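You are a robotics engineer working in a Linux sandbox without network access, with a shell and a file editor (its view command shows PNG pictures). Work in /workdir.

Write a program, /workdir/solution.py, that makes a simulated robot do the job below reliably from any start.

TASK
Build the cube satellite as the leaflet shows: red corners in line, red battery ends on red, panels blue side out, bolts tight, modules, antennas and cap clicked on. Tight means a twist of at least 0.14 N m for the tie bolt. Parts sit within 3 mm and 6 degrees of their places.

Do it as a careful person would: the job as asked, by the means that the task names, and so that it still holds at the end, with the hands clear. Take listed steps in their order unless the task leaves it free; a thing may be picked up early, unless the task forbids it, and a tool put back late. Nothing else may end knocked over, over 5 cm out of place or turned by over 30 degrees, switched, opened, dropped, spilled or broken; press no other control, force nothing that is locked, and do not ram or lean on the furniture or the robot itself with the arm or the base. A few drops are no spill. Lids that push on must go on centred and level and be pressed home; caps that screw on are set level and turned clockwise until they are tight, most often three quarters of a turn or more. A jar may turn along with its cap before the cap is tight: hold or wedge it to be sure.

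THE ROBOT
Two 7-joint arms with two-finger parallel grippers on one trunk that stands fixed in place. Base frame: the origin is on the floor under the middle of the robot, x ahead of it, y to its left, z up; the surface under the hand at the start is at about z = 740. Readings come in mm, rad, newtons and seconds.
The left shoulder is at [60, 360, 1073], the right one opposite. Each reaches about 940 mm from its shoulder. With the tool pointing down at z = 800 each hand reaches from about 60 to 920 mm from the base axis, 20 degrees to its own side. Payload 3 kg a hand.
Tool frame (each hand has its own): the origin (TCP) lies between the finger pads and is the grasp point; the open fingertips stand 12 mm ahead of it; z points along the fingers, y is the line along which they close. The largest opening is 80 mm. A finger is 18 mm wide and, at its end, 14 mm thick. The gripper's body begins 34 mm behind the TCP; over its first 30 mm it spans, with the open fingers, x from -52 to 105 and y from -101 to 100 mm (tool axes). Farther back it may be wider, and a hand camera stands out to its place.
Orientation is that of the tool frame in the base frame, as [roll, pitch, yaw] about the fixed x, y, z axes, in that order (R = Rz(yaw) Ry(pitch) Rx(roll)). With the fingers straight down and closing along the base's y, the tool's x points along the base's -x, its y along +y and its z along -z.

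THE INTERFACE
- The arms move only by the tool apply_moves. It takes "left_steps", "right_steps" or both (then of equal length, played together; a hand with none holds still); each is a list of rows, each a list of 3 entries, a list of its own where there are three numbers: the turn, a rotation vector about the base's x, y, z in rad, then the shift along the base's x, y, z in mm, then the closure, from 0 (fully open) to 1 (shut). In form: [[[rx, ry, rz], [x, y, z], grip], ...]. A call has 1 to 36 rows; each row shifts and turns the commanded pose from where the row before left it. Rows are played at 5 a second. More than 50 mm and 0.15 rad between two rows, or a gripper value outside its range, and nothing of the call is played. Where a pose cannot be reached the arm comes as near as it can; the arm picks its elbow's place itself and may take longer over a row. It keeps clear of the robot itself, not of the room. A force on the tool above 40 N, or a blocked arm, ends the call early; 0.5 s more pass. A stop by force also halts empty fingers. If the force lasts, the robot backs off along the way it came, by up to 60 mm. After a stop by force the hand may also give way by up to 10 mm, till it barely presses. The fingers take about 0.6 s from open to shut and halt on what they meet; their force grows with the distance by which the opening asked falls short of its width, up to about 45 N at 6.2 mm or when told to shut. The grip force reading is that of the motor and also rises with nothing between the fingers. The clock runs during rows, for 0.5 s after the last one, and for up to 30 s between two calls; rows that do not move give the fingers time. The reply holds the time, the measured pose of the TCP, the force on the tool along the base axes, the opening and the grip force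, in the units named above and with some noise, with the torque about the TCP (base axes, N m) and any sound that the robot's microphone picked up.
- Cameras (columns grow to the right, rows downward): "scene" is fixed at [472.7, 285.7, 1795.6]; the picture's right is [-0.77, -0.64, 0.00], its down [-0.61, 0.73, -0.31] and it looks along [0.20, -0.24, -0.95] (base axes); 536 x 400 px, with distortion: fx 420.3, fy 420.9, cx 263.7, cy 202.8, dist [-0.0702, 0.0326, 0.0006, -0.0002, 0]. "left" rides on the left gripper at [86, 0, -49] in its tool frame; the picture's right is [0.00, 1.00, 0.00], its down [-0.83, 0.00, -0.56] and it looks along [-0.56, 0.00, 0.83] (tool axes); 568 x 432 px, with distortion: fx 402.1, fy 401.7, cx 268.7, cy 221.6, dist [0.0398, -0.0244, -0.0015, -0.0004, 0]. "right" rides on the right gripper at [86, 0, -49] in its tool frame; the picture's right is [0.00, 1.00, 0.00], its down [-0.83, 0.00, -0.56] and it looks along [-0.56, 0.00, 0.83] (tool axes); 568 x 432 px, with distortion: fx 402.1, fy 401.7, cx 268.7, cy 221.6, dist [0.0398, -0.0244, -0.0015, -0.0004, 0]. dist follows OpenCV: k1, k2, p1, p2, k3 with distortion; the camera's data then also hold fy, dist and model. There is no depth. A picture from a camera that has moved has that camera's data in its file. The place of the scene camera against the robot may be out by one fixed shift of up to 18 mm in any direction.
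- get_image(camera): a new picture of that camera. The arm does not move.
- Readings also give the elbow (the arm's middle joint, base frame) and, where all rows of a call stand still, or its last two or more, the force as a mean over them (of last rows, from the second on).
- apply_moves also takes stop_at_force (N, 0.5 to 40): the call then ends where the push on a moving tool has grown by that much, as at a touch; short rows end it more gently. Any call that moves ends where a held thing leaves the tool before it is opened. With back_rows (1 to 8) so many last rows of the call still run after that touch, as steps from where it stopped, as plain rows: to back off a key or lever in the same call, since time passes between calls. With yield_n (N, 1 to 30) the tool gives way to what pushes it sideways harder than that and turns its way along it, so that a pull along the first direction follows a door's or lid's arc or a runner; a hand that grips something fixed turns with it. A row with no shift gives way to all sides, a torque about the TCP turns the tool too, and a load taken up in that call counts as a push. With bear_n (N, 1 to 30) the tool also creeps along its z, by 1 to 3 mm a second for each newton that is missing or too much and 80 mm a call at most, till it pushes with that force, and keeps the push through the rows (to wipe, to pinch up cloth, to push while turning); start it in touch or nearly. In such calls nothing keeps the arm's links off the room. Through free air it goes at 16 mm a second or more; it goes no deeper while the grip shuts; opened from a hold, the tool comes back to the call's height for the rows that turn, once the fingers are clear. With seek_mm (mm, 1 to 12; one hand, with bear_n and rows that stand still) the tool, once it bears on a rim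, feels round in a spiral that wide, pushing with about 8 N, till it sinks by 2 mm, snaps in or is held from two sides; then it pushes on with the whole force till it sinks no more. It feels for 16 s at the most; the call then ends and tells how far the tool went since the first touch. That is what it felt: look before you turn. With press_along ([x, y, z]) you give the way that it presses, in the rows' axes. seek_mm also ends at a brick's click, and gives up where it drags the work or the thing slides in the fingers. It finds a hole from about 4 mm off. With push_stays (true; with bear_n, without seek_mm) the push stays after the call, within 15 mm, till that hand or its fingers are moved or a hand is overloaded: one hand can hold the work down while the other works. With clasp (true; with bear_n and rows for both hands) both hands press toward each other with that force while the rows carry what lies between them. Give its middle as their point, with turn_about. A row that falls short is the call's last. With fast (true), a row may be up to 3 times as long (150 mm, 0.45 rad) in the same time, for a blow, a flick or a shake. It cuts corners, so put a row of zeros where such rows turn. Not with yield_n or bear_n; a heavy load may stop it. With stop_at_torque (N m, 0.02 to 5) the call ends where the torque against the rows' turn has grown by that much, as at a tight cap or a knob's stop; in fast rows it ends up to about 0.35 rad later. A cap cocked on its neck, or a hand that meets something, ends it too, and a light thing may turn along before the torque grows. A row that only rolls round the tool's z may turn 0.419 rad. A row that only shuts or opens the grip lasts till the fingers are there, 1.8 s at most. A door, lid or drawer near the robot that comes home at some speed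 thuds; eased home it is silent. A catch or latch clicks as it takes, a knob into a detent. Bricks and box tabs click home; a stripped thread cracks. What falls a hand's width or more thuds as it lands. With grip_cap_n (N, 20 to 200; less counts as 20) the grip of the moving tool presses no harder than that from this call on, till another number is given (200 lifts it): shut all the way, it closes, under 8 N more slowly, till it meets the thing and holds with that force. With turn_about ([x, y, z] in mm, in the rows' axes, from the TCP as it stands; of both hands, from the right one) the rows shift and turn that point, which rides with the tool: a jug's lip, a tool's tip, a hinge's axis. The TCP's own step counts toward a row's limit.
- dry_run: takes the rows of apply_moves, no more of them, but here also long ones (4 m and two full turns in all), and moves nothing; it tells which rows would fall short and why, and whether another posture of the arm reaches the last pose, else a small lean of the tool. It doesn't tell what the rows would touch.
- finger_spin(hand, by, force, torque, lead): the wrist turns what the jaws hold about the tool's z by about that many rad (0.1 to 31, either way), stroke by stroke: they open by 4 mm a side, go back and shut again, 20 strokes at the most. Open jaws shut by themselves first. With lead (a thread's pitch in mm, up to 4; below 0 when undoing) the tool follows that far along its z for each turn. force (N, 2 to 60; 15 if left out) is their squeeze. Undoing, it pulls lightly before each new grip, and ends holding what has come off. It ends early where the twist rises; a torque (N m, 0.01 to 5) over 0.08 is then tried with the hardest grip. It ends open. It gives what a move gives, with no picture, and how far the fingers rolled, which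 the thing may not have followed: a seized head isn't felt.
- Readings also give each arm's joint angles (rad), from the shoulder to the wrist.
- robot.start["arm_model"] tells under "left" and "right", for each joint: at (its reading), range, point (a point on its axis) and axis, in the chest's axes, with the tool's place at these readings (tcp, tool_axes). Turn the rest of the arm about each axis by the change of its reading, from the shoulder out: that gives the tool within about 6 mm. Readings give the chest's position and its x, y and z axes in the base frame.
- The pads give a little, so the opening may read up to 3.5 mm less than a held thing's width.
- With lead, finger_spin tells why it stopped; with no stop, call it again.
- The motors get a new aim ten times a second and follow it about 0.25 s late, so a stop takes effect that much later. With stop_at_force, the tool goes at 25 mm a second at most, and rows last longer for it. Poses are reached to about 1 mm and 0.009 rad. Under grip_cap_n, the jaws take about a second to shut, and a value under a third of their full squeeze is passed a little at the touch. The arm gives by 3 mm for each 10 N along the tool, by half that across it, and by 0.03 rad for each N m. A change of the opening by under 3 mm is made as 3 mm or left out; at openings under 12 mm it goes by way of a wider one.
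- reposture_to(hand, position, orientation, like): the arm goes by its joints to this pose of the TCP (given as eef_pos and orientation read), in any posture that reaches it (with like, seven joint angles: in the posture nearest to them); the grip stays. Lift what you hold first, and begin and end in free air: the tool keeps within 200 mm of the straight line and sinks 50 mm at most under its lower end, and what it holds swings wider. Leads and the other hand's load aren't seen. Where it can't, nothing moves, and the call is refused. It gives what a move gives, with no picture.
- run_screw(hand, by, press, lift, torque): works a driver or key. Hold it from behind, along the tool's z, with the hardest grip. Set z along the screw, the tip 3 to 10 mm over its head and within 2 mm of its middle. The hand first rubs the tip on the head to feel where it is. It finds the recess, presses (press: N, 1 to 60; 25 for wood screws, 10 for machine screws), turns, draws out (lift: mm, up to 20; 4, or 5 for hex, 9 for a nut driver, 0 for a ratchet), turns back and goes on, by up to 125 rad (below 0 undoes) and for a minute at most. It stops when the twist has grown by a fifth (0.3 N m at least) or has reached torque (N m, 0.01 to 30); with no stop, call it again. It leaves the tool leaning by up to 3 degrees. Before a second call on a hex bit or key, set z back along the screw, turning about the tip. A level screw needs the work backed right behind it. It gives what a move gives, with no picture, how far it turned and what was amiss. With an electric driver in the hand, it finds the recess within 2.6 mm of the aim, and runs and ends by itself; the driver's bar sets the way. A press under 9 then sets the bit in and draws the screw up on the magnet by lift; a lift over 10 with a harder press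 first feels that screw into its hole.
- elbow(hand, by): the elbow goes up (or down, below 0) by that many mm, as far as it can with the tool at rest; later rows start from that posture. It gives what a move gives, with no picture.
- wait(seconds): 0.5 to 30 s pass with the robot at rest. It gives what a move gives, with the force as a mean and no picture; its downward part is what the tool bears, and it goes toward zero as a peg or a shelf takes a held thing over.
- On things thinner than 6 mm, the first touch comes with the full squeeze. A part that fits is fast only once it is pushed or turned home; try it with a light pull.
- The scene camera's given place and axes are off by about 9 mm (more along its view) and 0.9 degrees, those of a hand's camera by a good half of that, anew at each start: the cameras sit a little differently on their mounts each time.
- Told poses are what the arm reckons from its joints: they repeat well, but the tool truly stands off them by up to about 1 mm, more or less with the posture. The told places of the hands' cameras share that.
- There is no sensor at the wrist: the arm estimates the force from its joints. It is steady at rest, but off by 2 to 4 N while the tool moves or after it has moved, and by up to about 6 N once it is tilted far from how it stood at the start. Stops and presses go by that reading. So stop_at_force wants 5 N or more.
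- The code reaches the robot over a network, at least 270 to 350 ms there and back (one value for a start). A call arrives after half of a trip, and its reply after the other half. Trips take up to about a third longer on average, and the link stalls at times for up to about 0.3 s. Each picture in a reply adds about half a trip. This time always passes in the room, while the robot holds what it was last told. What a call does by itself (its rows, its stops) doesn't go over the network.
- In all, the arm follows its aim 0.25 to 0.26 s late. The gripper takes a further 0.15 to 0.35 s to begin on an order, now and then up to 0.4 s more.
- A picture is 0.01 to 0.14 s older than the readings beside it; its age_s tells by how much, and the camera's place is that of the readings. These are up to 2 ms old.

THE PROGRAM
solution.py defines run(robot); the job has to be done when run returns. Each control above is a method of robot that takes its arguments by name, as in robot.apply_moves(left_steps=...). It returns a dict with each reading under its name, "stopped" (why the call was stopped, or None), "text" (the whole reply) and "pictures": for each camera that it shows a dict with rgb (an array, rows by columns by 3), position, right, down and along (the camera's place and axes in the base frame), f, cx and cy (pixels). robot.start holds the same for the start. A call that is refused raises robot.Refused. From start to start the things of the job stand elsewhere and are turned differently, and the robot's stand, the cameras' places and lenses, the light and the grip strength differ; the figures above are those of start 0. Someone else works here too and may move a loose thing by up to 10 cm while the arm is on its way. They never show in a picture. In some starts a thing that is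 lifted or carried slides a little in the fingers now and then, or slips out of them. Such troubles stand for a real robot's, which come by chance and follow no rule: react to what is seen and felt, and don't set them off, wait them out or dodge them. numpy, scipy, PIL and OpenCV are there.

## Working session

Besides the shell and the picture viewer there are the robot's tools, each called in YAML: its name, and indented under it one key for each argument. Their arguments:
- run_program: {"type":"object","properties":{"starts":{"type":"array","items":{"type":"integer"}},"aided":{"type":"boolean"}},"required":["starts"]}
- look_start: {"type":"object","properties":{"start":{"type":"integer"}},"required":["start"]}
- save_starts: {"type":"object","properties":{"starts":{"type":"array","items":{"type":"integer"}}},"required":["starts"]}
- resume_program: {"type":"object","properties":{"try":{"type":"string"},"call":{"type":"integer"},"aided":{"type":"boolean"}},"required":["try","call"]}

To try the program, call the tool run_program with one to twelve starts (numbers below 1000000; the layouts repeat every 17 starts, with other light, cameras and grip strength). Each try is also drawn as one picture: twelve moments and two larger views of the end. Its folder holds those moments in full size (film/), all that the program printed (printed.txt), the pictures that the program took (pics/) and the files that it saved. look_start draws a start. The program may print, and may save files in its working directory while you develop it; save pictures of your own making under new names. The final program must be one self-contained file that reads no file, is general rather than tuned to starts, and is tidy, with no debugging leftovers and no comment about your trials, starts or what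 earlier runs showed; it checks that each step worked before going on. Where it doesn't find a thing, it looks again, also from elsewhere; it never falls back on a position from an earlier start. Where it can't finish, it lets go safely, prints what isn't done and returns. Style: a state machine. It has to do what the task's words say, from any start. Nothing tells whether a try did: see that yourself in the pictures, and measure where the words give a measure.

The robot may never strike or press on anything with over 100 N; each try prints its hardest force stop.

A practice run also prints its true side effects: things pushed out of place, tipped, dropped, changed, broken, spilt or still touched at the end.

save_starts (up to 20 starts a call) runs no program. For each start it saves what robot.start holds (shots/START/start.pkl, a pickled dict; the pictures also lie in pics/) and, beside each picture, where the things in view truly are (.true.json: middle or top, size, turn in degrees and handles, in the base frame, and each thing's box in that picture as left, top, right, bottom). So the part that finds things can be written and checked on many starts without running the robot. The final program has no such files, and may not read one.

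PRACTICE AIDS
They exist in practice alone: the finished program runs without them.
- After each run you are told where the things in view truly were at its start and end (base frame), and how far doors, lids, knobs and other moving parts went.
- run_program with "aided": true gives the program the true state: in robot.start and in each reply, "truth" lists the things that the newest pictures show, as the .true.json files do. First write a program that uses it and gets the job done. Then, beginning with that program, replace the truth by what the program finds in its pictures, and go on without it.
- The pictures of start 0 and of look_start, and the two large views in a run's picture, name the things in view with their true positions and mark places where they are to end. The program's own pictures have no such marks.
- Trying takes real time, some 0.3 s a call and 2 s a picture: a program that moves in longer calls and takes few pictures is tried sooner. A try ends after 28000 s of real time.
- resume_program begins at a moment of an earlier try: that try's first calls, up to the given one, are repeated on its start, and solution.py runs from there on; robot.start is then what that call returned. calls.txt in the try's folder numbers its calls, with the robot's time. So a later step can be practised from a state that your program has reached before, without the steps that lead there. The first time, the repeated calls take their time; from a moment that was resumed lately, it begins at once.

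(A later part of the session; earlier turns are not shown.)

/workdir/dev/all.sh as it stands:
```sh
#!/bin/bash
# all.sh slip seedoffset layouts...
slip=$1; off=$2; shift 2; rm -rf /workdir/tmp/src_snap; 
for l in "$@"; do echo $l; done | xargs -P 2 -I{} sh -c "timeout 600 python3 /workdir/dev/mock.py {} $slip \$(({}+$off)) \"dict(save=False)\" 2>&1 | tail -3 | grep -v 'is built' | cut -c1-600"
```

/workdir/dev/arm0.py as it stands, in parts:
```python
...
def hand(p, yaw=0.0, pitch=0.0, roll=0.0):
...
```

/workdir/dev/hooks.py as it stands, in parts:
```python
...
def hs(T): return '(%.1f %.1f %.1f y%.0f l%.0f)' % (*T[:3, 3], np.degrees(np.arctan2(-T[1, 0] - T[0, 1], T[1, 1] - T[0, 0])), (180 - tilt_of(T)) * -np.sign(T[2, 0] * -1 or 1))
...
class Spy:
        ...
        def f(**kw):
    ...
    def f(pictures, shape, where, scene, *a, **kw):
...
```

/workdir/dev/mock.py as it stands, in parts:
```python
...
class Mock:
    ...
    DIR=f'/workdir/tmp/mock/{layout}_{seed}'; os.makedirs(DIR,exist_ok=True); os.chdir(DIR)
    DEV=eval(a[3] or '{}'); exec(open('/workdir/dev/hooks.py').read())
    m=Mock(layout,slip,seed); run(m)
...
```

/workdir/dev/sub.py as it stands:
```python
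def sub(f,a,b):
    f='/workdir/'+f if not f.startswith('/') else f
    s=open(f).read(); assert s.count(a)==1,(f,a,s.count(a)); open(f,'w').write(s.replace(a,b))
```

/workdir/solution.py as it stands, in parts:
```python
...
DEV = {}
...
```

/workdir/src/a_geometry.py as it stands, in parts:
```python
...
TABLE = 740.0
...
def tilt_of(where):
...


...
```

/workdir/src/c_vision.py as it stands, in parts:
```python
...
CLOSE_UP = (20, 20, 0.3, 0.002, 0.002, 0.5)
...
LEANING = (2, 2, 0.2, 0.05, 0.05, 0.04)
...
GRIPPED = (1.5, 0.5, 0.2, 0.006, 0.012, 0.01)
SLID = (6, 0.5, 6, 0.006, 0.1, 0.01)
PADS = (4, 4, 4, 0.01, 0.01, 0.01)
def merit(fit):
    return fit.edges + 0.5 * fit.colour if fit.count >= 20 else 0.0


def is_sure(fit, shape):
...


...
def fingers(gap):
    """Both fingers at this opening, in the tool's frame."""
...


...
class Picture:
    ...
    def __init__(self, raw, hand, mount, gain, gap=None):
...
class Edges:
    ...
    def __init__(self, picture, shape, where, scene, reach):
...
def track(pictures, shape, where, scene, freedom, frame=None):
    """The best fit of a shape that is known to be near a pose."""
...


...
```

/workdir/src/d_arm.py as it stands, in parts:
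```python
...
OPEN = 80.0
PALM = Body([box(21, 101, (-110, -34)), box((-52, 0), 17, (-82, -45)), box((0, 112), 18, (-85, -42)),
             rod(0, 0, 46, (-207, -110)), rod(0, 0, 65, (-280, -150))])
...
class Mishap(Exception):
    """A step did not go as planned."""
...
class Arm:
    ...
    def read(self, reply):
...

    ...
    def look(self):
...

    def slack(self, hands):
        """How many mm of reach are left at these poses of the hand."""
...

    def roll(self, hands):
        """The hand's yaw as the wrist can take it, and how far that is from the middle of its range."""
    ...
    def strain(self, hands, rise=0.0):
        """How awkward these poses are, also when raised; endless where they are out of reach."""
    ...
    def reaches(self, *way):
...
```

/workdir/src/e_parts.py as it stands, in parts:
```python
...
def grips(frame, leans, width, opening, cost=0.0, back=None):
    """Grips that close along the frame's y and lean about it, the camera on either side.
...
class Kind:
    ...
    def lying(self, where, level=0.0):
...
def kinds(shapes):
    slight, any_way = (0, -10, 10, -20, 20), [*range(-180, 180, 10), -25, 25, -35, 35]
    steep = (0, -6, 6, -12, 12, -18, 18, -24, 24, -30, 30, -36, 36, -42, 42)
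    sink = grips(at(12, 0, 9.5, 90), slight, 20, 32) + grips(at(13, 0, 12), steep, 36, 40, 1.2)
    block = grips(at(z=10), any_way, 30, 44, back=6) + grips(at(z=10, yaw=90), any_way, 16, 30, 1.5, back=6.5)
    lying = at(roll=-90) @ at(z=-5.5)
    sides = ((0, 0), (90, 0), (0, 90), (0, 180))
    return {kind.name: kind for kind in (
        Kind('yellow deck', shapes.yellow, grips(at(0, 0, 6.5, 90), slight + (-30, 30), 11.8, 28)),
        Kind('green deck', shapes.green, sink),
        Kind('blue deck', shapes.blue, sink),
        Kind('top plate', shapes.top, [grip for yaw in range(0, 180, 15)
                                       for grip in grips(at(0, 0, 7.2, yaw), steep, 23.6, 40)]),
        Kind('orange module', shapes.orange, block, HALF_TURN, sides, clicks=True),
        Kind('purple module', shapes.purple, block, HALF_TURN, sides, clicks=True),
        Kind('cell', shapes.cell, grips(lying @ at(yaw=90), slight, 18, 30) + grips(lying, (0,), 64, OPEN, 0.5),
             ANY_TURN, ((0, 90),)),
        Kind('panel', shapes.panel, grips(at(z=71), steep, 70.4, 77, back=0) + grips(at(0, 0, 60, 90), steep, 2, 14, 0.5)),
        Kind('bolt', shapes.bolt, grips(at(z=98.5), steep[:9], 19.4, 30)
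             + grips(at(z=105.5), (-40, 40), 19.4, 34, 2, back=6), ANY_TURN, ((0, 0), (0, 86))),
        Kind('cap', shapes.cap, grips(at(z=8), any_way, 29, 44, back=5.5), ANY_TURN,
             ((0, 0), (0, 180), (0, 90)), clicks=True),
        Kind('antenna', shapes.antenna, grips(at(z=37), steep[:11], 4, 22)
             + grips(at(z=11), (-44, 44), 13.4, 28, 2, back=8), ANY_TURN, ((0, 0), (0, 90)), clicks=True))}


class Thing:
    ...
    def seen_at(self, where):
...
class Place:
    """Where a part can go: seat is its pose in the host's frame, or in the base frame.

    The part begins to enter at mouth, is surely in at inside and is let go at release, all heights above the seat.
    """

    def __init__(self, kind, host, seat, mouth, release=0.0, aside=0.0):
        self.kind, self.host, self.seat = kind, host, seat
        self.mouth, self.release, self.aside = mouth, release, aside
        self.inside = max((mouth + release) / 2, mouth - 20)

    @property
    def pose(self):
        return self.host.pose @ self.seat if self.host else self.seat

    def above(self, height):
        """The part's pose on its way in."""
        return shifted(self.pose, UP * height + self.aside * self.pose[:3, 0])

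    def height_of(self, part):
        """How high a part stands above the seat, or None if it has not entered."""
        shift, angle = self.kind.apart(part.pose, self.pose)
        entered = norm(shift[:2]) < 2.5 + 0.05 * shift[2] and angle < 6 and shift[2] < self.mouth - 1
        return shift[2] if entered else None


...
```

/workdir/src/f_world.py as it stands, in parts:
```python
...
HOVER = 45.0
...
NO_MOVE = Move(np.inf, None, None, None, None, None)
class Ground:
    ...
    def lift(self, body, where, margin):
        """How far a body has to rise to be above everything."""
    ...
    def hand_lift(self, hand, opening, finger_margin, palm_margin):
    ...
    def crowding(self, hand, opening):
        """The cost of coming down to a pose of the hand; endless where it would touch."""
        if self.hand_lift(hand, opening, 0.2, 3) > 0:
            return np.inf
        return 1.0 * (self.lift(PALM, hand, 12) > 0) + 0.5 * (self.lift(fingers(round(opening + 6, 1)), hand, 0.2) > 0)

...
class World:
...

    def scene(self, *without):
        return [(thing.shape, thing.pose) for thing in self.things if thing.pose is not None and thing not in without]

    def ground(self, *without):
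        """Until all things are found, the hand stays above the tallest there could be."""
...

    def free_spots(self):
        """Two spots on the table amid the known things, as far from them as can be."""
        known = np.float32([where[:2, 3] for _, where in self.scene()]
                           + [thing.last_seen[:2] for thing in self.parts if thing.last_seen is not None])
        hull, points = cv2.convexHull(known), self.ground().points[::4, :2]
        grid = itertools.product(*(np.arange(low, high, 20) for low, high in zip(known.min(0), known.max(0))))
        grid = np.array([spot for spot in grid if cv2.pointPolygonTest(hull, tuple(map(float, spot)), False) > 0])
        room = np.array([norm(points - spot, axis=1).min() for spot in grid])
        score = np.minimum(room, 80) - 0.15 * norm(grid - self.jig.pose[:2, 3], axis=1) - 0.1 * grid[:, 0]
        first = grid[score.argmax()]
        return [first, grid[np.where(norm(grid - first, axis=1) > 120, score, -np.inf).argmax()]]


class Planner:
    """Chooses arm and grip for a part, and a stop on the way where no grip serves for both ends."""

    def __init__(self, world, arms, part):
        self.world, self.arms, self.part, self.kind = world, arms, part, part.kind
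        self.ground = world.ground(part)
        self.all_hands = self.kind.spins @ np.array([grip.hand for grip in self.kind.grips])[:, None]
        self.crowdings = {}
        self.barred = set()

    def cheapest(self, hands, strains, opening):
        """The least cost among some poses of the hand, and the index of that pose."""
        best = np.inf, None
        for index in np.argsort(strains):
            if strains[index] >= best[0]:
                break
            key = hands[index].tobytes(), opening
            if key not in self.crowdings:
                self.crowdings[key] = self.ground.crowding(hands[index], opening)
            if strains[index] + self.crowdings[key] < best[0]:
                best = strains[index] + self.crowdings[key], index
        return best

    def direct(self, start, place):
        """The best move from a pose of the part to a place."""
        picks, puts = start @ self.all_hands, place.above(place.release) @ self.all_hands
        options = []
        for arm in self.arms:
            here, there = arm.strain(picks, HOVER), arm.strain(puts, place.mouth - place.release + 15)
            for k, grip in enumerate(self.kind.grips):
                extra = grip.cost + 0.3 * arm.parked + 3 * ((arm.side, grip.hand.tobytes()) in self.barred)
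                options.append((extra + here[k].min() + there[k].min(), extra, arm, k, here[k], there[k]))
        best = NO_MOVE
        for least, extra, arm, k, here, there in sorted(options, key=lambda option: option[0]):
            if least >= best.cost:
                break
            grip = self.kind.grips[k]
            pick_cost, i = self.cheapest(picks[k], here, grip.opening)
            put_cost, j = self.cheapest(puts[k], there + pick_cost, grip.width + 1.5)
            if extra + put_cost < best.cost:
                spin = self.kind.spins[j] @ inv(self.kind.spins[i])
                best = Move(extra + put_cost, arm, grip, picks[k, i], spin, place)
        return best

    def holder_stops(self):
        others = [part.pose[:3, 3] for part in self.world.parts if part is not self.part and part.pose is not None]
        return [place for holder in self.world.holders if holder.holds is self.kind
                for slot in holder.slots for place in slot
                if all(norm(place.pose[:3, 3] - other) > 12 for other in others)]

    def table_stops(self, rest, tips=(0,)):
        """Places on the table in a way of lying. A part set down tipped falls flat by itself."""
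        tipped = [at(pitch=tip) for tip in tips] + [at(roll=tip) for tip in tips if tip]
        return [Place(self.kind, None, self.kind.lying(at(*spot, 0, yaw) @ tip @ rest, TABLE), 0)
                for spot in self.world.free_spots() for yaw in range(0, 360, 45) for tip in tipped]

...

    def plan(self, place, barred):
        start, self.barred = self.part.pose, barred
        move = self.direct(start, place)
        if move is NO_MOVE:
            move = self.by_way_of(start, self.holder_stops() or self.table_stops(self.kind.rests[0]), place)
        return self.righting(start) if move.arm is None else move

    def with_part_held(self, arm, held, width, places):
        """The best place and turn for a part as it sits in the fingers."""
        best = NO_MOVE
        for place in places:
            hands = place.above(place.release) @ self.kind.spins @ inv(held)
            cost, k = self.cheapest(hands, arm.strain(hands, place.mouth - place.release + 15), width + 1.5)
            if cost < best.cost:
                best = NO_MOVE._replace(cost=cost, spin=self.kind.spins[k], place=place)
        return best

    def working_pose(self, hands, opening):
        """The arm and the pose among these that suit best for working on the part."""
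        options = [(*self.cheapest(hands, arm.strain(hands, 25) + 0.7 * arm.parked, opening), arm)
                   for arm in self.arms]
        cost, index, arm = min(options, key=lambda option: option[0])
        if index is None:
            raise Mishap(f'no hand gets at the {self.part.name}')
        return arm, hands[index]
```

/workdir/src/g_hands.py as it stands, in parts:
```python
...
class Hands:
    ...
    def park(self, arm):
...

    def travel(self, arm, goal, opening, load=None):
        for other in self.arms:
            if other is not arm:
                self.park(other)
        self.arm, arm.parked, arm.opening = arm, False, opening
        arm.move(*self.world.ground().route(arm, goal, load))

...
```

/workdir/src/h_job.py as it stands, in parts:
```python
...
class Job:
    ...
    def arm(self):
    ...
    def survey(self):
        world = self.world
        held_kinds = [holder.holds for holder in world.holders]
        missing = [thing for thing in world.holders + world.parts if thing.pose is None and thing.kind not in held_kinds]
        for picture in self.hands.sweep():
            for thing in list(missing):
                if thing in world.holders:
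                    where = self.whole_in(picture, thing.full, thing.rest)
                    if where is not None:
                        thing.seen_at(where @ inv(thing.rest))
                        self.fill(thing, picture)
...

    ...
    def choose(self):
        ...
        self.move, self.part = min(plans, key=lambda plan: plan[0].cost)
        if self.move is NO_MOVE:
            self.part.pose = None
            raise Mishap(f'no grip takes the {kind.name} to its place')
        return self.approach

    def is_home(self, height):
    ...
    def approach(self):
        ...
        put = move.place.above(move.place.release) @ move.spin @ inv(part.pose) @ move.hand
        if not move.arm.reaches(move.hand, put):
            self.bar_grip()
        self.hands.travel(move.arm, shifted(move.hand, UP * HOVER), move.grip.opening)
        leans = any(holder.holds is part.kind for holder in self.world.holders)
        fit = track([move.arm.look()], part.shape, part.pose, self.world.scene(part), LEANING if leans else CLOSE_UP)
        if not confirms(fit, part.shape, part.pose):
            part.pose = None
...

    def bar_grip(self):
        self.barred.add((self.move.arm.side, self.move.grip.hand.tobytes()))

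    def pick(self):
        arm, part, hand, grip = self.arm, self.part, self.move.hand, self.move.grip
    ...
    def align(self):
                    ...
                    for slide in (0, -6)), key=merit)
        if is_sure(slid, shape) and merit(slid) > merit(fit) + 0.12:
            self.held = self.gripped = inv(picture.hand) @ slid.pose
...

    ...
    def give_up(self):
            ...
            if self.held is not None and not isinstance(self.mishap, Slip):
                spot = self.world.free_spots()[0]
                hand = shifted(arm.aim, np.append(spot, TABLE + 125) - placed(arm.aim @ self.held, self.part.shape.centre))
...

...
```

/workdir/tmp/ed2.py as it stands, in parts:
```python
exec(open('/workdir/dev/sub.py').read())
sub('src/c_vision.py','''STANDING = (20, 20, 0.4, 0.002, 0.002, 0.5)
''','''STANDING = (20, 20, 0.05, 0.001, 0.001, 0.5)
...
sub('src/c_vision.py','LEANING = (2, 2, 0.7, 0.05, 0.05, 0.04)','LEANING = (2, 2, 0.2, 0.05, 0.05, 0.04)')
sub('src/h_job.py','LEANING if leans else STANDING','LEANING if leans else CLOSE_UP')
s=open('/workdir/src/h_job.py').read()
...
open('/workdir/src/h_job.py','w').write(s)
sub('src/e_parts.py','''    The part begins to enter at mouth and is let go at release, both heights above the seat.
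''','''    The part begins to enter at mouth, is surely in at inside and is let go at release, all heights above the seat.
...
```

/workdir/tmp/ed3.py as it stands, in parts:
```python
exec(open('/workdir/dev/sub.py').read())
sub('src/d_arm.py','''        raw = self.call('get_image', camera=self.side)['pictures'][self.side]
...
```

View /workdir/tmp/m.png

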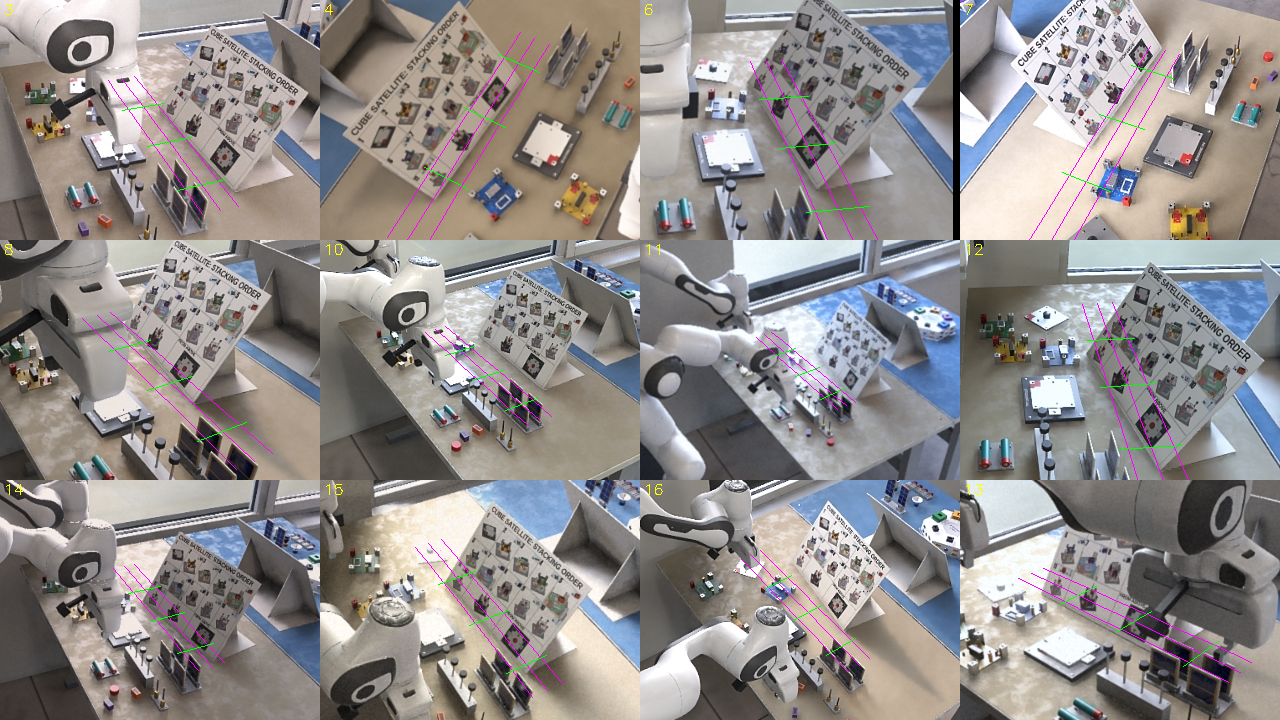

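```bash
cd /workdir; cat > tmp/ed4.py <<'EOF'
exec(open('/workdir/dev/sub.py').read())
sub('src/c_vision.py','''    return fit.edges + 0.5 * fit.colour if fit.count >= 20 else 0.0
''','''    return (fit.edges + 0.5 * fit.colour) * min(1, fit.count / 24)
''')
sub('src/c_vision.py','SLID = (6, 0.5, 6, 0.006, 0.1, 0.01)','SLID = (2, 0.5, 6, 0.006, 0.03, 0.01)')
sub('src/h_job.py','if is_sure(slid, shape) and merit(slid) > merit(fit) + 0.12:','if slid.edges > max(fit.edges + 0.2, 0.6) and merit(slid) > merit(fit):')
sub('src/e_parts.py','grips(lying, (0,), 64, OPEN, 0.5)','grips(lying, (0,), 64, 74, 0.5)')
sub('src/f_world.py','''        if self.hand_lift(hand, opening, 0.2, 3) > 0:
            return np.inf
        return 1.0 * (self.lift(PALM, hand, 12) > 0)''','''        if self.hand_lift(hand, opening, 0.2, 5) > 0:
            return np.inf
        return 1.5 * (self.lift(PALM, hand, 12) > 0)''')
s=open('/workdir/src/f_world.py').read()
a=s.index('    def free_spots(self):'); b=s.index('class Planner:')
s=s[:a]+'''    def leaflet_risk(self, hands):
        """The cost of hand poses that reach to where the leaflet may lean, behind the jig."""
        corners = (hands @ np.transpose([(112, 0, -42, 1), (0, 101, -34, 1), (0, -101, -34, 1)]))
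        beyond = corners[..., 0, :] - self.jig.pose[0, 3] - 135 - 0.55 * (corners[..., 2, :] - TABLE)
        return np.clip(beyond.max(-1) / 20, 0, 1)

    def free_spots(self, part):
        """A few spots on the table amid the known things with room for a part and a hand."""
        known = np.float32([thing.last_seen[:2] for thing in self.things if thing.last_seen is not None])
        hull, points = cv2.convexHull(known), self.ground().points[::4]
        grid = itertools.product(*(np.arange(low, high, 20) for low, high in zip(known.min(0), known.max(0))))
        grid = np.array([spot for spot in grid if cv2.pointPolygonTest(hull, tuple(map(float, spot)), False) > 0])
        needed = np.maximum(part.shape.radius, 75 * (points[:, 2] > TABLE + 36))
        room = np.array([(norm(points[:, :2] - spot, axis=1) - needed).min() for spot in grid])
        score = np.minimum(room, 45) - 0.12 * norm(grid - self.jig.pose[:2, 3], axis=1) - 0.1 * grid[:, 0]
        spots = []
        for index in np.argsort(-score):
            if room[index] > 5 and all(norm(grid[index] - spot) > 110 for spot in spots):
                spots.append(grid[index])
        return spots[:3]


'''+s[b:]
open('/workdir/src/f_world.py','w').write(s)
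sub('src/f_world.py','''    def __init__(self, world, arms, part):
        self.world, self.arms, self.part, self.kind = world, arms, part, part.kind
        self.ground = world.ground(part)
''','''    def __init__(self, world, arms, part, *ignored):
        self.world, self.arms, self.part, self.kind = world, arms, part, part.kind
        self.ground = world.ground(part, *ignored)
''')
sub('src/f_world.py','''    def cheapest(self, hands, strains, opening):''','''    def strain(self, arm, hands, rise):
        return arm.strain(hands, rise) + self.world.leaflet_risk(hands)

    def cheapest(self, hands, strains, opening):''')
sub('src/f_world.py','here, there = arm.strain(picks, HOVER), arm.strain(puts, place.mouth - place.release + 15)','here, there = self.strain(arm, picks, HOVER), self.strain(arm, puts, place.mouth - place.release + 15)')
sub('src/f_world.py','self.cheapest(hands, arm.strain(hands, place.mouth - place.release + 15), width + 1.5)','self.cheapest(hands, self.strain(arm, hands, place.mouth - place.release + 15), width + 1.5)')
sub('src/f_world.py','self.cheapest(hands, arm.strain(hands, 25) + 0.7','self.cheapest(hands, self.strain(arm, hands, 25) + 0.7')
sub('src/f_world.py','for spot in self.world.free_spots() for','for spot in self.world.free_spots(self.part) for')
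sub('src/f_world.py','''    def plan(self, place, barred):''','''    def out_of_the_way(self):
        """The best move to a free spot on the table."""
        rest = self.kind.lying(pose(axes=self.part.pose[:3, :3]))
        return min((self.direct(self.part.pose, stop) for stop in self.table_stops(rest)),
                   key=lambda move: move.cost, default=NO_MOVE)

    def plan(self, place, barred):''')
sub('src/h_job.py','spot = self.world.free_spots()[0]','spot = self.world.free_spots(self.part)[0]')
sub('src/h_job.py','''        if self.move is NO_MOVE:
            self.part.pose = None
            raise Mishap(f'no grip takes the {kind.name} to its place')
        return self.approach
''','''        return self.make_room if self.move is NO_MOVE else self.approach

    def make_room(self):
        """Moves a loose part away that keeps the hand from the part."""
        world, arms, part = self.world, self.hands.arms, self.part
        for other in world.parts:
            is_near = other.pose is not None and norm(other.last_seen - part.last_seen) < 90 + other.shape.radius
            if (is_near and other is not part and not other.place and not world.holder_of(other)
                    and Planner(world, arms, part, other).plan(self.todo[0], self.barred) is not NO_MOVE):
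                move = Planner(world, arms, other).out_of_the_way()
                if move is not NO_MOVE:
                    self.part, self.move = other, move
                    return self.approach
        part.pose = None
        raise Mishap(f'no grip takes the {part.name} to its place')
''')
sub('src/f_world.py','''    def scene(self, *without):''','''    def holder_of(self, part):
        return next((holder for holder in self.holders if holder.holds is part.kind), None)

    def scene(self, *without):''')
sub('src/h_job.py','''        leans = any(holder.holds is part.kind for holder in self.world.holders)
        fit = track([move.arm.look()], part.shape, part.pose, self.world.scene(part), LEANING if leans else CLOSE_UP)
''','''        freedom = LEANING if self.world.holder_of(part) else CLOSE_UP
        fit = track([move.arm.look()], part.shape, part.pose, self.world.scene(part), freedom)
''')
sub('src/h_job.py','''        held_kinds = [holder.holds for holder in world.holders]
        missing = [thing for thing in world.holders + world.parts if thing.pose is None and thing.kind not in held_kinds]
''','''        missing = [thing for thing in world.holders + world.parts if thing.pose is None and not world.holder_of(thing)]
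''')
sub('src/h_job.py','''        if not move.arm.reaches(move.hand, put):
            self.bar_grip()
''','''        self.hands.take_turn(move.arm)
        if self.grip_key not in self.barred and not move.arm.reaches(move.hand, put):
            self.barred.add(self.grip_key)
            return self.choose
''')
sub('src/h_job.py','''    def bar_grip(self):
        self.barred.add((self.move.arm.side, self.move.grip.hand.tobytes()))

''','')
sub('src/h_job.py','            self.bar_grip()\n','            self.barred.add(self.grip_key)\n')
sub('src/h_job.py','''    @property
    def loose_bolts(self):''','''    @property
    def grip_key(self):
        return self.move.arm.side, self.move.grip.hand.tobytes()

    @property
    def loose_bolts(self):''')
sub('src/g_hands.py','''    def travel(self, arm, goal, opening, load=None):
        for other in self.arms:
            if other is not arm:
                self.park(other)
        self.arm, arm.parked, arm.opening = arm, False, opening
''','''    def take_turn(self, arm):
        for other in self.arms:
            if other is not arm:
                self.park(other)
        self.arm = arm

    def travel(self, arm, goal, opening, load=None):
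        self.take_turn(arm)
        arm.parked, arm.opening = False, opening
''')
sub('src/f_world.py','''        return [place for holder in self.world.holders if holder.holds is self.kind
                for slot in holder.slots for place in slot
''','''        holder = self.world.holder_of(self.part)
        return [place for slot in (holder.slots if holder else ()) for place in slot
''')
EOF
python3 tmp/ed4.py; time dev/all.sh 0 0 0 1 6 7 8 9 10 11
```

```text
t1053 rt52 blocked  | mishaps None
0 0 undone [] []
t1064 rt52 blocked  | mishaps None
1 1 undone [] []
t1053 rt49 blocked  | mishaps None
7 7 undone [] []
t1087 rt52 blocked  | mishaps ['cap:the cap has moved']
6 6 undone [] ['short of reach -0', 'short of reach -0', 'short of reach -0', 'short of reach -0', 'short of reach -0', 'short of reach -0', 'short of reach -0', 'short of reach -1', 'short of reach -1', 'short of reach -1', 'short of reach -1', 'short of reach -1', 'short of reach -1', 'short of reach -1', 'short of reach -1', 'short of reach -1', 'short of reach -0']
Not done: orange module, blue deck, purple module, panel, panel, panel, panel, top plate, bolt, bolt, bolt, bolt, cap, antenna, antenna
t310 rt34 blocked  | mishaps ['orange module:no grip takes the orange module to its place', 'orange module:no grip takes the orange module to its place', 'orange module:no grip takes the orange module to its place', 'orange module:no grip takes the orange module to its place', 'orange module:no grip takes the orange module to its place', 'orange module:no grip takes the orange module to its place', 'orange module:no grip takes the orange module to its place', 'orange module:no grip takes the orange module to its place']
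9 9 undone ['blue deck', 'top plate', 'orange module', 'purple module', 'panel', 'panel', 'panel', 'panel', 'bolt', 'bolt', 'bolt', 'bolt', 'cap', 'antenna', 'antenna'] []
t1103 rt62 blocked  | mishaps None
8 8 undone [] []
t1105 rt68 blocked panel,panel,cap,cap,cap | mishaps None
10 10 undone [] ['cap lies at (608.0 -145.4 740.0 y-6.0 t0.0)', 'COLLISION 0.7 at (816.5 -215.7 833.4 y-180 l12)', 'COLLISION 0.7 at (816.4 -215.7 833.4 y-180 l12)']
t1075 rt52 blocked  | mishaps None
11 11 undone [] []
real	3m38.229s
user	7m0.913s
sys	0m2.661s
```

```bash
cd /workdir; grep "^   [a-z]" tmp/mock/9_9/out.txt | grep "module\|cap"; grep "plan" tmp/mock/10_10/out.txt | cut -c1-200; grep -B14 -A3 "@@ COLL" tmp/mock/10_10/out.txt | head -40 | cut -c1-200; grep -B12 -A3 "has moved" tmp/mock/6_6/out.txt | cut -c1-200; grep -B4 -m1 "short of" tmp/mock/6_6/out.txt | cut -c1-200
```

```text
   orange module (670.2 -178.1 739.6 y150.4 t0.1)
   purple module (577.1 -233.2 739.6 y0.0 t0.1)
   cap (635.2 -349.0 740.0 y49.3 t0.0)
  plan yellow deck (655.9 299.8 740.0 y16.0 t0.0) left cost 0.3 w 11.8 pick (655.9 299.8 758.5 y-74 l-0) put (770.0 99.9 780.5 y-90 l-0) to (770.0 99.9 762.0 y0.0 t0.0) FINAL
  plan cell (608.9 -70.2 755.1 y-0.1 t89.8) left cost 1.3 w 18 pick (607.2 -70.2 761.4 y-90 l-15) put (801.0 100.0 789.9 y-90 l-0) to (799.5 100.0 773.9 y0.0 t90.0) FINAL
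  plan cell (650.9 -70.3 755.1 y-0.1 t89.8) left cost 3.6 w 64 pick (650.9 -70.2 761.6 y-0 l-0) put (608.9 -70.2 761.6 y-0 l0) to (608.9 -70.2 755.1 y-0.1 t89.8) RELAY
  plan cell (609.2 -70.0 754.8 y-0.1 t89.9) left cost 1.3 w 18 pick (607.1 -70.6 762.4 y-89 l18) put (739.1 99.4 791.2 y-90 l10) to (740.6 100.0 773.9 y0.0 t90.0) FINAL
  plan green deck (681.9 448.7 739.9 y-8.0 t0.1) left cost 0.3 w 20 pick (693.8 447.1 761.4 y-98 l-0) put (782.1 99.9 811.3 y-90 l0) to (770.1 99.9 789.8 y-0.0 t0.0) FINAL
  plan cap (587.9 -210.1 740.0 y178.2 t0.0) left cost 0.0 w 29 pick (587.9 -210.1 757.0 y-2 l0) put (607.9 -145.4 757.0 y-2 l0) to (607.9 -145.4 740.0 y178.2 t0.0) RELAY
  plan orange module (682.2 -180.2 739.5 y-166.4 t0.1) right cost 3.6 w 30 pick (678.3 -181.1 758.1 y14 l-25) put (739.9 100.1 813.9 y-0 l-25) to (743.9 100.1 793.3 y-0.0 t0.0) FINAL
  plan blue deck (872.1 266.7 740.0 y12.0 t0.1) left cost 2.6 w 36 pick (883.8 269.2 766.1 y12 l-18) put (781.9 100.1 844.1 y-0 l-18) to (769.9 100.1 818.0 y-0.1 t0.0) FINAL
  plan purple module (632.0 -183.2 739.7 y180.0 t0.1) left cost 0.6 w 30 pick (630.4 -183.1 759.1 y-0 l-10) put (742.4 100.1 842.8 y-0 l-10) to (744.1 100.1 821.4 y-0.0 t0.0) FINAL
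  plan panel (820.1 -216.1 743.9 y-0.2 t0.1) right cost 10.1 w 70.4 pick (819.6 -216.2 818.4 y180 l6) put (820.4 -216.2 818.4 y-0 l6) to (820.1 -216.1 743.9 y179.8 t0.1) RELAY
  plan panel (820.0 -216.0 744.0 y180.0 t0.1) right cost 5.7 w 70.4 pick (817.8 -216.0 817.8 y-0 l-36) put (814.4 100.1 871.7 y0 l-36) to (816.5 100.1 761.9 y-180.0 t0.0) FINAL
  plan panel (868.1 -216.3 744.0 y-0.2 t0.1) right cost 7.4 w 70.4 pick (867.3 -216.3 818.4 y180 l12) put (819.2 -216.1 818.3 y180 l12) to (820.0 -216.1 743.9 y-0.0 t0.1) RELAY
  plan panel (820.0 -216.3 743.9 y0.0 t0.0) right cost 3.9 w 2 pick (820.0 -218.3 818.8 y-90 l36) put (768.0 146.6 872.8 y180 l36) to (770.1 146.6 762.0 y-90.1 t0.0) FINAL
  plan panel (868.4 -124.3 744.1 y-0.2 t0.1) right cost 2.7 w 70.4 pick (866.9 -124.3 818.3 y180 l24) put (770.0 52.2 872.2 y-90 l24) to (770.0 53.7 762.0 y90.0 t0.0) FINAL
  plan panel (820.4 -124.1 744.0 y-0.2 t0.1) right cost 0.9 w 70.4 pick (819.5 -124.2 818.4 y180 l12) put (722.9 100.0 872.4 y180 l12) to (723.6 100.0 762.0 y-0.0 t0.0) FINAL
  plan top plate (821.8 428.8 740.0 y-26.8 t0.2) left cost 0.3 w 23.6 pick (821.9 428.7 759.2 y-12 l0) put (769.9 100.1 865.1 y15 l0) to (769.9 100.1 845.9 y-0.0 t0.0) FINAL
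  plan bolt (730.1 -49.1 743.9 y180.0 t0.1) left cost 0.4 w 19.4 pick (730.0 -48.8 855.2 y60 l6) put (812.7 142.8 888.2 y-120 l6) to (812.9 143.1 756.8 y0.0 t0.0) FINAL
  plan bolt (730.1 -93.1 743.9 y180.0 t0.1) left cost 0.7 w 19.4 pick (729.1 -93.1 855.9 y-0 l-12) put (812.1 57.2 889.0 y0 l-12) to (812.8 57.2 756.9 y0.0 t0.0) FINAL
  plan bolt (730.1 -181.1 743.9 y180.0 t0.1) right cost 0.7 w 19.4 pick (730.2 -181.1 855.2 y-0 l6) put (726.5 56.9 888.2 y-150 l6) to (726.8 57.1 756.9 y-0.0 t0.0) FINAL
  plan bolt (730.1 -137.1 743.9 y180.0 t0.1) right cost 1.0 w 19.4 pick (730.9 -137.1 856.5 y-0 l18) put (725.9 142.4 889.5 y-150 l18) to (726.8 143.0 756.9 y-0.0 t0.0) FINAL
  plan cap (607.1 -145.4 741.0 y178.1 t0.0) left cost 0.0 w 29 pick (607.1 -145.4 758.0 y-2 l0) put (769.8 100.1 870.9 y-0 l-0) to (769.8 100.1 853.9 y-0.0 t0.0) FINAL
  plan antenna (730.2 -285.4 743.9 y-179.6 t0.1) right cost 2.6 w 4 pick (731.9 -285.8 795.7 y-15 l30) put (805.3 99.3 903.7 y-150 l30) to (806.8 100.1 851.9 y-0.0 t0.0) FINAL
  plan antenna (729.9 -245.4 744.0 y-179.6 t0.1) right cost 0.6 w 4 pick (730.6 -245.4 794.5 y0 l12) put (732.2 99.8 902.5 y-150 l12) to (732.8 100.1 852.0 y0.0 t0.0) FINAL
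      #231 r n3 (866.3 -218.3 818.4 y179 l13) gap 70.3 gf 0 F [0, 0, 0]
      #232 r n2 (866.3 -218.3 826.4 y179 l13) gap 70.3 gf 0 F [0, 0, 0]
  held (867.9 -216.7 752.0 y-0.6 t1.4) in hand [-6.15  0.   32.45] feeler 0
CARRY t398 cpu41 rt41 tries 0 panel
      #233 r n6 (819.3 -216.1 839.3 y180 l12) gap 70.3 gf 0 F [0, 0, 0]
ALIGN t400 cpu41 rt41 tries 0 panel
      #234 look r (819.3 -216.1 839.3 y180 l12)
    [241] track panel (822.9 -216.6 764.8 y-0.2 t0.2) e0.68 c0.50 n88 d[ 2.8 -0.6 -0. ] 0.1s
    [242] track panel (822.3 -216.8 763.6 y-0.3 t0.8) e0.77 c0.50 n111 d[ 2.2 -0.7 -1.3] 0.1s
    [243] track panel (818.0 -216.2 760.4 y-0.3 t1.3) e0.58 c0.50 n112 d[-2.  -0.1  1.5] 0.1s
    [244] track panel rack (844.0 -170.0 739.9 y-0.0 t0.0) e0.91 c0.50 n314 d[-0.1  0.1 -0. ] 0.1s
  held (822.9 -216.6 764.8 y-0.2 t0.2) in hand [-3.46  0.46 33.06] feeler 0
  truth [ 822.4 -216.8  806.2] 0 0 mine [ 822.8 -216.5  806.2]
LOWER t400 cpu41 rt41 tries 0 panel
   @@ COLLISION 0.7 at (816.5 -215.7 833.4 y-180 l12)
      #235 r n3 (816.5 -215.7 833.4 y-180 l12) gap 70.3 gf 0 F [0, 0, 0]
      #236 r n8 f6 (816.5 -215.7 834.1 y-180 l12) gap 70.3 gf 0 F [0, 0, 0] the force on the tool changed
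      #237 r n3 (816.5 -215.7 839.4 y-180 l12) gap 70.3 gf 0 F [0, 0, 0]
  lowered BLOCKED h 21.0
ALIGN t404 cpu41 rt41 tries 0 panel
      #238 look r (816.5 -215.7 839.4 y-180 l12)
    [245] track panel (820.0 -216.0 764.9 y-0.1 t0.0) e0.69 c0.50 n88 d[ 2.8 -0.6 -0. ] 0.1s
    [246] track panel (819.0 -216.3 762.9 y-0.0 t0.5) e0.71 c0.50 n111 d[ 1.9 -0.9 -2.1] 0.1s
    [247] track panel (819.6 -216.1 764.0 y-0.1 t0.4) e0.64 c0.50 n89 d[ 2.4 -0.7  5.1] 0.1s
    [248] track panel rack (844.0 -170.1 739.9 y-0.1 t0.0) e0.93 c0.50 n328 d[ 0.  -0.1 -0.1] 0.1s
  held (820.0 -216.0 764.9 y-0.1 t0.0) in hand [-3.44  0.43 33.07] feeler 1
  truth [ 819.6 -216.2  806.3] 0 0 mine [ 820.  -216.   806.3]
LOWER t405 cpu42 rt42 tries 0 panel
   @@ COLLISION 0.7 at (816.4 -215.7 833.4 y-180 l12)
      #239 r n3 (816.4 -215.7 833.4 y-180 l12) gap 70.3 gf 0 F [0, 0, 0]
      #240 r n8 f6 (816.4 -215.7 834.1 y-180 l12) gap 70.3 gf 0 F [0, 0, 0] the force on the tool changed
      #241 r n3 (816.4 -215.7 839.3 y-180 l12) gap 70.3 gf 0 F [0, 0, 0]
      #398 l n0 (813.2 143.5 867.0 y-0 l-0) gap 27.0 gf 0 F [0, 0, 0]
      #399 l n0 (813.2 143.5 866.0 y-0 l-0) gap 27.0 gf 0 F [0, 0, 0] the twist at the wrist rose to the torque asked for
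      #400 l n3 (813.2 143.5 866.0 y-0 l-0) gap 32.0 gf 0 F [0, 0, 0]
      #401 l n3 (813.2 143.5 911.0 y-0 l-0) gap 32.0 gf 0 F [0, 0, 0]
      #402 look l (813.2 143.5 911.0 y-0 l-0)
  rests (813.2 143.5 751.9 y-0.1 t0.0) vs seat [ 0.  -0.1 -5. ] 0.0 fast True
CHOOSE t969 cpu47 rt47 tries 0 bolt
  plan cap (617.7 -267.9 740.0 y-41.4 t0.0) left cost 1.4 w 29 pick (615.4 -265.9 756.4 y139 l20) put (771.7 103.2 870.4 y60 l20) to (770.2 100.5 854.0 y-0.1 t0.0) FINAL
APPROACH t969 cpu47 rt47 tries 0 cap
      #404 l n33 (615.3 -265.9 801.5 y139 l20) gap 44.0 gf 0 F [0, 0, 0]
      #405 look l (615.3 -265.9 801.5 y139 l20)
    [646] track cap (618.0 -268.0 740.0 y-31.9 t0.0) e0.99 c1.00 n70 d[ 0.3 -0.1  0. ] 0.1s
  !! MISHAP Mishap the cap has moved
  truth [ 618. -268.  748.] 0.0 0.0 mine [ 618. -268.  748.]
RECOVER t977 cpu47 rt47 tries 1 cap
      #406 l n4 (615.3 -265.9 826.5 y139 l20) gap 44.0 gf 0 F [0, 0, 0]
      #176 look r (820.6 -216.1 863.5 y0 l6)
    [177] track panel (821.1 -216.3 744.0 y-0.3 t2.0) e0.83 c0.98 n253 d[ 0.8 -0.3  0. ] 0.1s
  truth [ 822.1 -216.   785.3] 0.0 2.9 mine [ 822.5 -216.1  785.4]
PICK t291 cpu28 rt27 tries 0 panel
   @@ short of reach -0
```

```bash
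cd /workdir; cat > dev/p1.py <<'EOF'
__name__='x'; exec(open('/workdir/dev/mock.py').read()); DEV=dict(out='/dev/null'); exec(open('/workdir/dev/hooks.py').read())
def setup(layout,n):
    global m,w,arms
    m=Mock(layout,0,0); w=m.w; arms=list(m.arms.values())
    for t in w.things: t.seen_at(t.pose)
    for i in range(n): put(i)
def put(i):
    pl=w.places[i]; p=[p for p in w.parts if p.kind is pl.kind and not p.place][0]; p.seen_at(pl.pose); p.place=pl
def part(name,k=0): return [p for p in w.parts if p.name.startswith(name)][k]
def table(pl,T,arm,f=lambda g,h:True):
    for g in pl.kind.grips:
        h=T@g.hand
        if 180-tilt_of(h)<56 and f(g,h): print('  ',g.width,hs(h),'slack %.0f roll %.0f'%(arm.slack(h),arm.roll(h)[1]),'%.1f'%pl.strain(arm,h,45),'lift f %.1f p %.1f'%(pl.ground.lift(fingers(g.opening),h,.2),pl.ground.lift(PALM,h,5)))
exec(sys.argv[1])
EOF
python3 dev/p1.py "
setup(9,4); o=part('orange'); pl=Planner(w,arms,o); table(pl,o.pose,arms[1],lambda g,h:pl.ground.lift(PALM,h,5)<25); print(w.free_spots(o))
print('put'); table(pl,w.places[4].above(2),arms[0],lambda g,h:pl.ground.lift(PALM,h,5)<5)
"
```

```text
   30 (664.7 -174.9 757.3 y150 l40) slack 218 roll 78 2.1 lift f -2.3 p 5.7
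   30 (663.7 -174.4 756.1 y150 l50) slack 221 roll 75 3.1 lift f -1.5 p 5.5
[array([ 617., -149.]), array([857., 251.]), array([ 617., -289.])]
put
   30 (736.7 100.0 811.6 y-0 l-50) slack 173 roll 72 2.8 lift f 14.3 p -7.8
   30 (737.9 100.0 812.8 y-0 l-40) slack 166 roll 71 1.8 lift f 12.5 p -17.6
   30 (739.2 100.0 813.7 y-0 l-30) slack 153 roll 69 1.0 lift f 11.1 p -18.1
   30 (740.8 100.0 814.4 y-0 l-20) slack 132 roll 68 0.4 lift f 9.2 p -19.7
   30 (742.4 100.0 814.9 y-0 l-10) slack 105 roll 67 0.1 lift f 5.3 p -91.8
   30 (744.0 100.0 815.0 y-0 l-0) slack 73 roll 66 0.0 lift f -11.8 p -104.0
   30 (745.6 100.0 814.9 y-0 l10) slack 38 roll 65 0.1 lift f -61.3 p -99.7
   30 (747.2 100.0 814.4 y-0 l20) slack -0 roll 64 inf lift f -60.0 p -93.9
   30 (748.8 100.0 813.7 y-0 l30) slack -38 roll 63 inf lift f -58.8 p -7.2
   30 (750.1 100.0 812.8 y-0 l40) slack -76 roll 63 inf lift f -7.9 p -3.6
   30 (751.3 100.0 811.6 y-0 l50) slack -113 roll 62 inf lift f 1.2 p 2.4
   30 (740.0 100.0 814.1 y-0 l-25) slack 143 roll 69 0.7 lift f 10.2 p -18.8
   30 (748.0 100.0 814.1 y-0 l25) slack -19 roll 64 inf lift f -59.3 p -87.9
   30 (738.6 100.0 813.3 y-0 l-35) slack 161 roll 70 1.4 lift f 11.8 p -17.7
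   30 (749.4 100.0 813.3 y-0 l35) slack -57 roll 63 inf lift f -13.8 p -5.3
   30 (751.3 100.0 811.6 y180 l-50) slack -113 roll -118 inf lift f 1.2 p 2.4
   30 (750.1 100.0 812.8 y180 l-40) slack -76 roll -117 inf lift f -7.9 p -3.6
   30 (748.8 100.0 813.7 y180 l-30) slack -38 roll -117 inf lift f -58.8 p -7.2
   30 (747.2 100.0 814.4 y180 l-20) slack -0 roll -116 inf lift f -60.0 p -11.4
   30 (745.6 100.0 814.9 y180 l-10) slack 38 roll -115 0.4 lift f -61.3 p -91.8
   30 (744.0 100.0 815.0 y180 l-0) slack 73 roll -114 0.3 lift f -11.8 p -104.0
   30 (742.4 100.0 814.9 y180 l10) slack 105 roll -113 0.4 lift f 5.3 p -99.7
   30 (740.8 100.0 814.4 y180 l20) slack 132 roll -112 0.7 lift f 9.2 p -93.9
   30 (739.2 100.0 813.7 y180 l30) slack 153 roll -111 1.3 lift f 11.1 p -81.7
   30 (737.9 100.0 812.8 y180 l40) slack 166 roll -109 2.1 lift f 12.5 p -17.6
   30 (736.7 100.0 811.6 y180 l50) slack 173 roll -108 3.1 lift f 14.3 p -18.8
   30 (748.0 100.0 814.1 y180 l-25) slack -19 roll -116 inf lift f -59.3 p -9.2
   30 (740.0 100.0 814.1 y180 l25) slack 143 roll -111 1.0 lift f 10.2 p -87.9
   30 (749.4 100.0 813.3 y180 l-35) slack -57 roll -117 inf lift f -13.8 p -5.3
   30 (738.6 100.0 813.3 y180 l35) slack 161 roll -110 1.7 lift f 11.8 p -17.7
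   16 (744.0 98.3 815.3 y90 l-10) slack 59 roll 159 1.2 lift f 11.1 p -92.3
   16 (744.0 100.0 815.5 y90 l-0) slack 73 roll 156 1.0 lift f 9.7 p -104.5
   16 (744.0 101.7 815.3 y90 l10) slack 85 roll 153 1.0 lift f 11.1 p -100.2
   16 (744.0 103.4 814.9 y90 l20) slack 94 roll 150 1.2 lift f 11.7 p -94.4
   16 (744.0 105.0 814.2 y90 l30) slack 100 roll 147 1.6 lift f 12.3 p -82.1
   16 (744.0 106.4 813.2 y90 l40) slack 103 roll 145 2.3 lift f 13.7 p -0.0
   16 (744.0 104.2 814.6 y90 l25) slack 97 roll 149 1.4 lift f 11.8 p -88.4
   16 (744.0 105.7 813.7 y90 l35) slack 102 roll 146 2.0 lift f 13.0 p -2.4
   16 (744.0 106.4 813.2 y-90 l-40) slack 103 roll -35 1.9 lift f 13.7 p -0.0
   16 (744.0 105.0 814.2 y-90 l-30) slack 100 roll -33 1.2 lift f 12.3 p -4.9
   16 (744.0 103.4 814.9 y-90 l-20) slack 94 roll -30 0.6 lift f 11.7 p -11.3
   16 (744.0 101.7 815.3 y-90 l-10) slack 85 roll -27 0.3 lift f 11.1 p -92.3
   16 (744.0 100.0 815.5 y-90 l-0) slack 73 roll -24 0.2 lift f 9.7 p -104.5
   16 (744.0 98.3 815.3 y-90 l10) slack 59 roll -21 0.3 lift f 11.1 p -100.2
   16 (744.0 96.6 814.9 y-90 l20) slack 43 roll -19 0.6 lift f 11.7 p -94.4
   16 (744.0 95.0 814.2 y-90 l30) slack 25 roll -17 1.2 lift f 12.3 p -52.1
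   16 (744.0 93.6 813.2 y-90 l40) slack 6 roll -15 3.3 lift f 13.7 p -0.0
   16 (744.0 104.2 814.6 y-90 l-25) slack 97 roll -31 0.8 lift f 11.8 p -8.0
   16 (744.0 95.8 814.6 y-90 l25) slack 34 roll -18 0.8 lift f 11.8 p -84.0
   16 (744.0 105.7 813.7 y-90 l-35) slack 102 roll -34 1.5 lift f 13.0 p -2.4
   16 (744.0 94.3 813.7 y-90 l35) slack 16 roll -16 2.0 lift f 13.0 p -2.4
```

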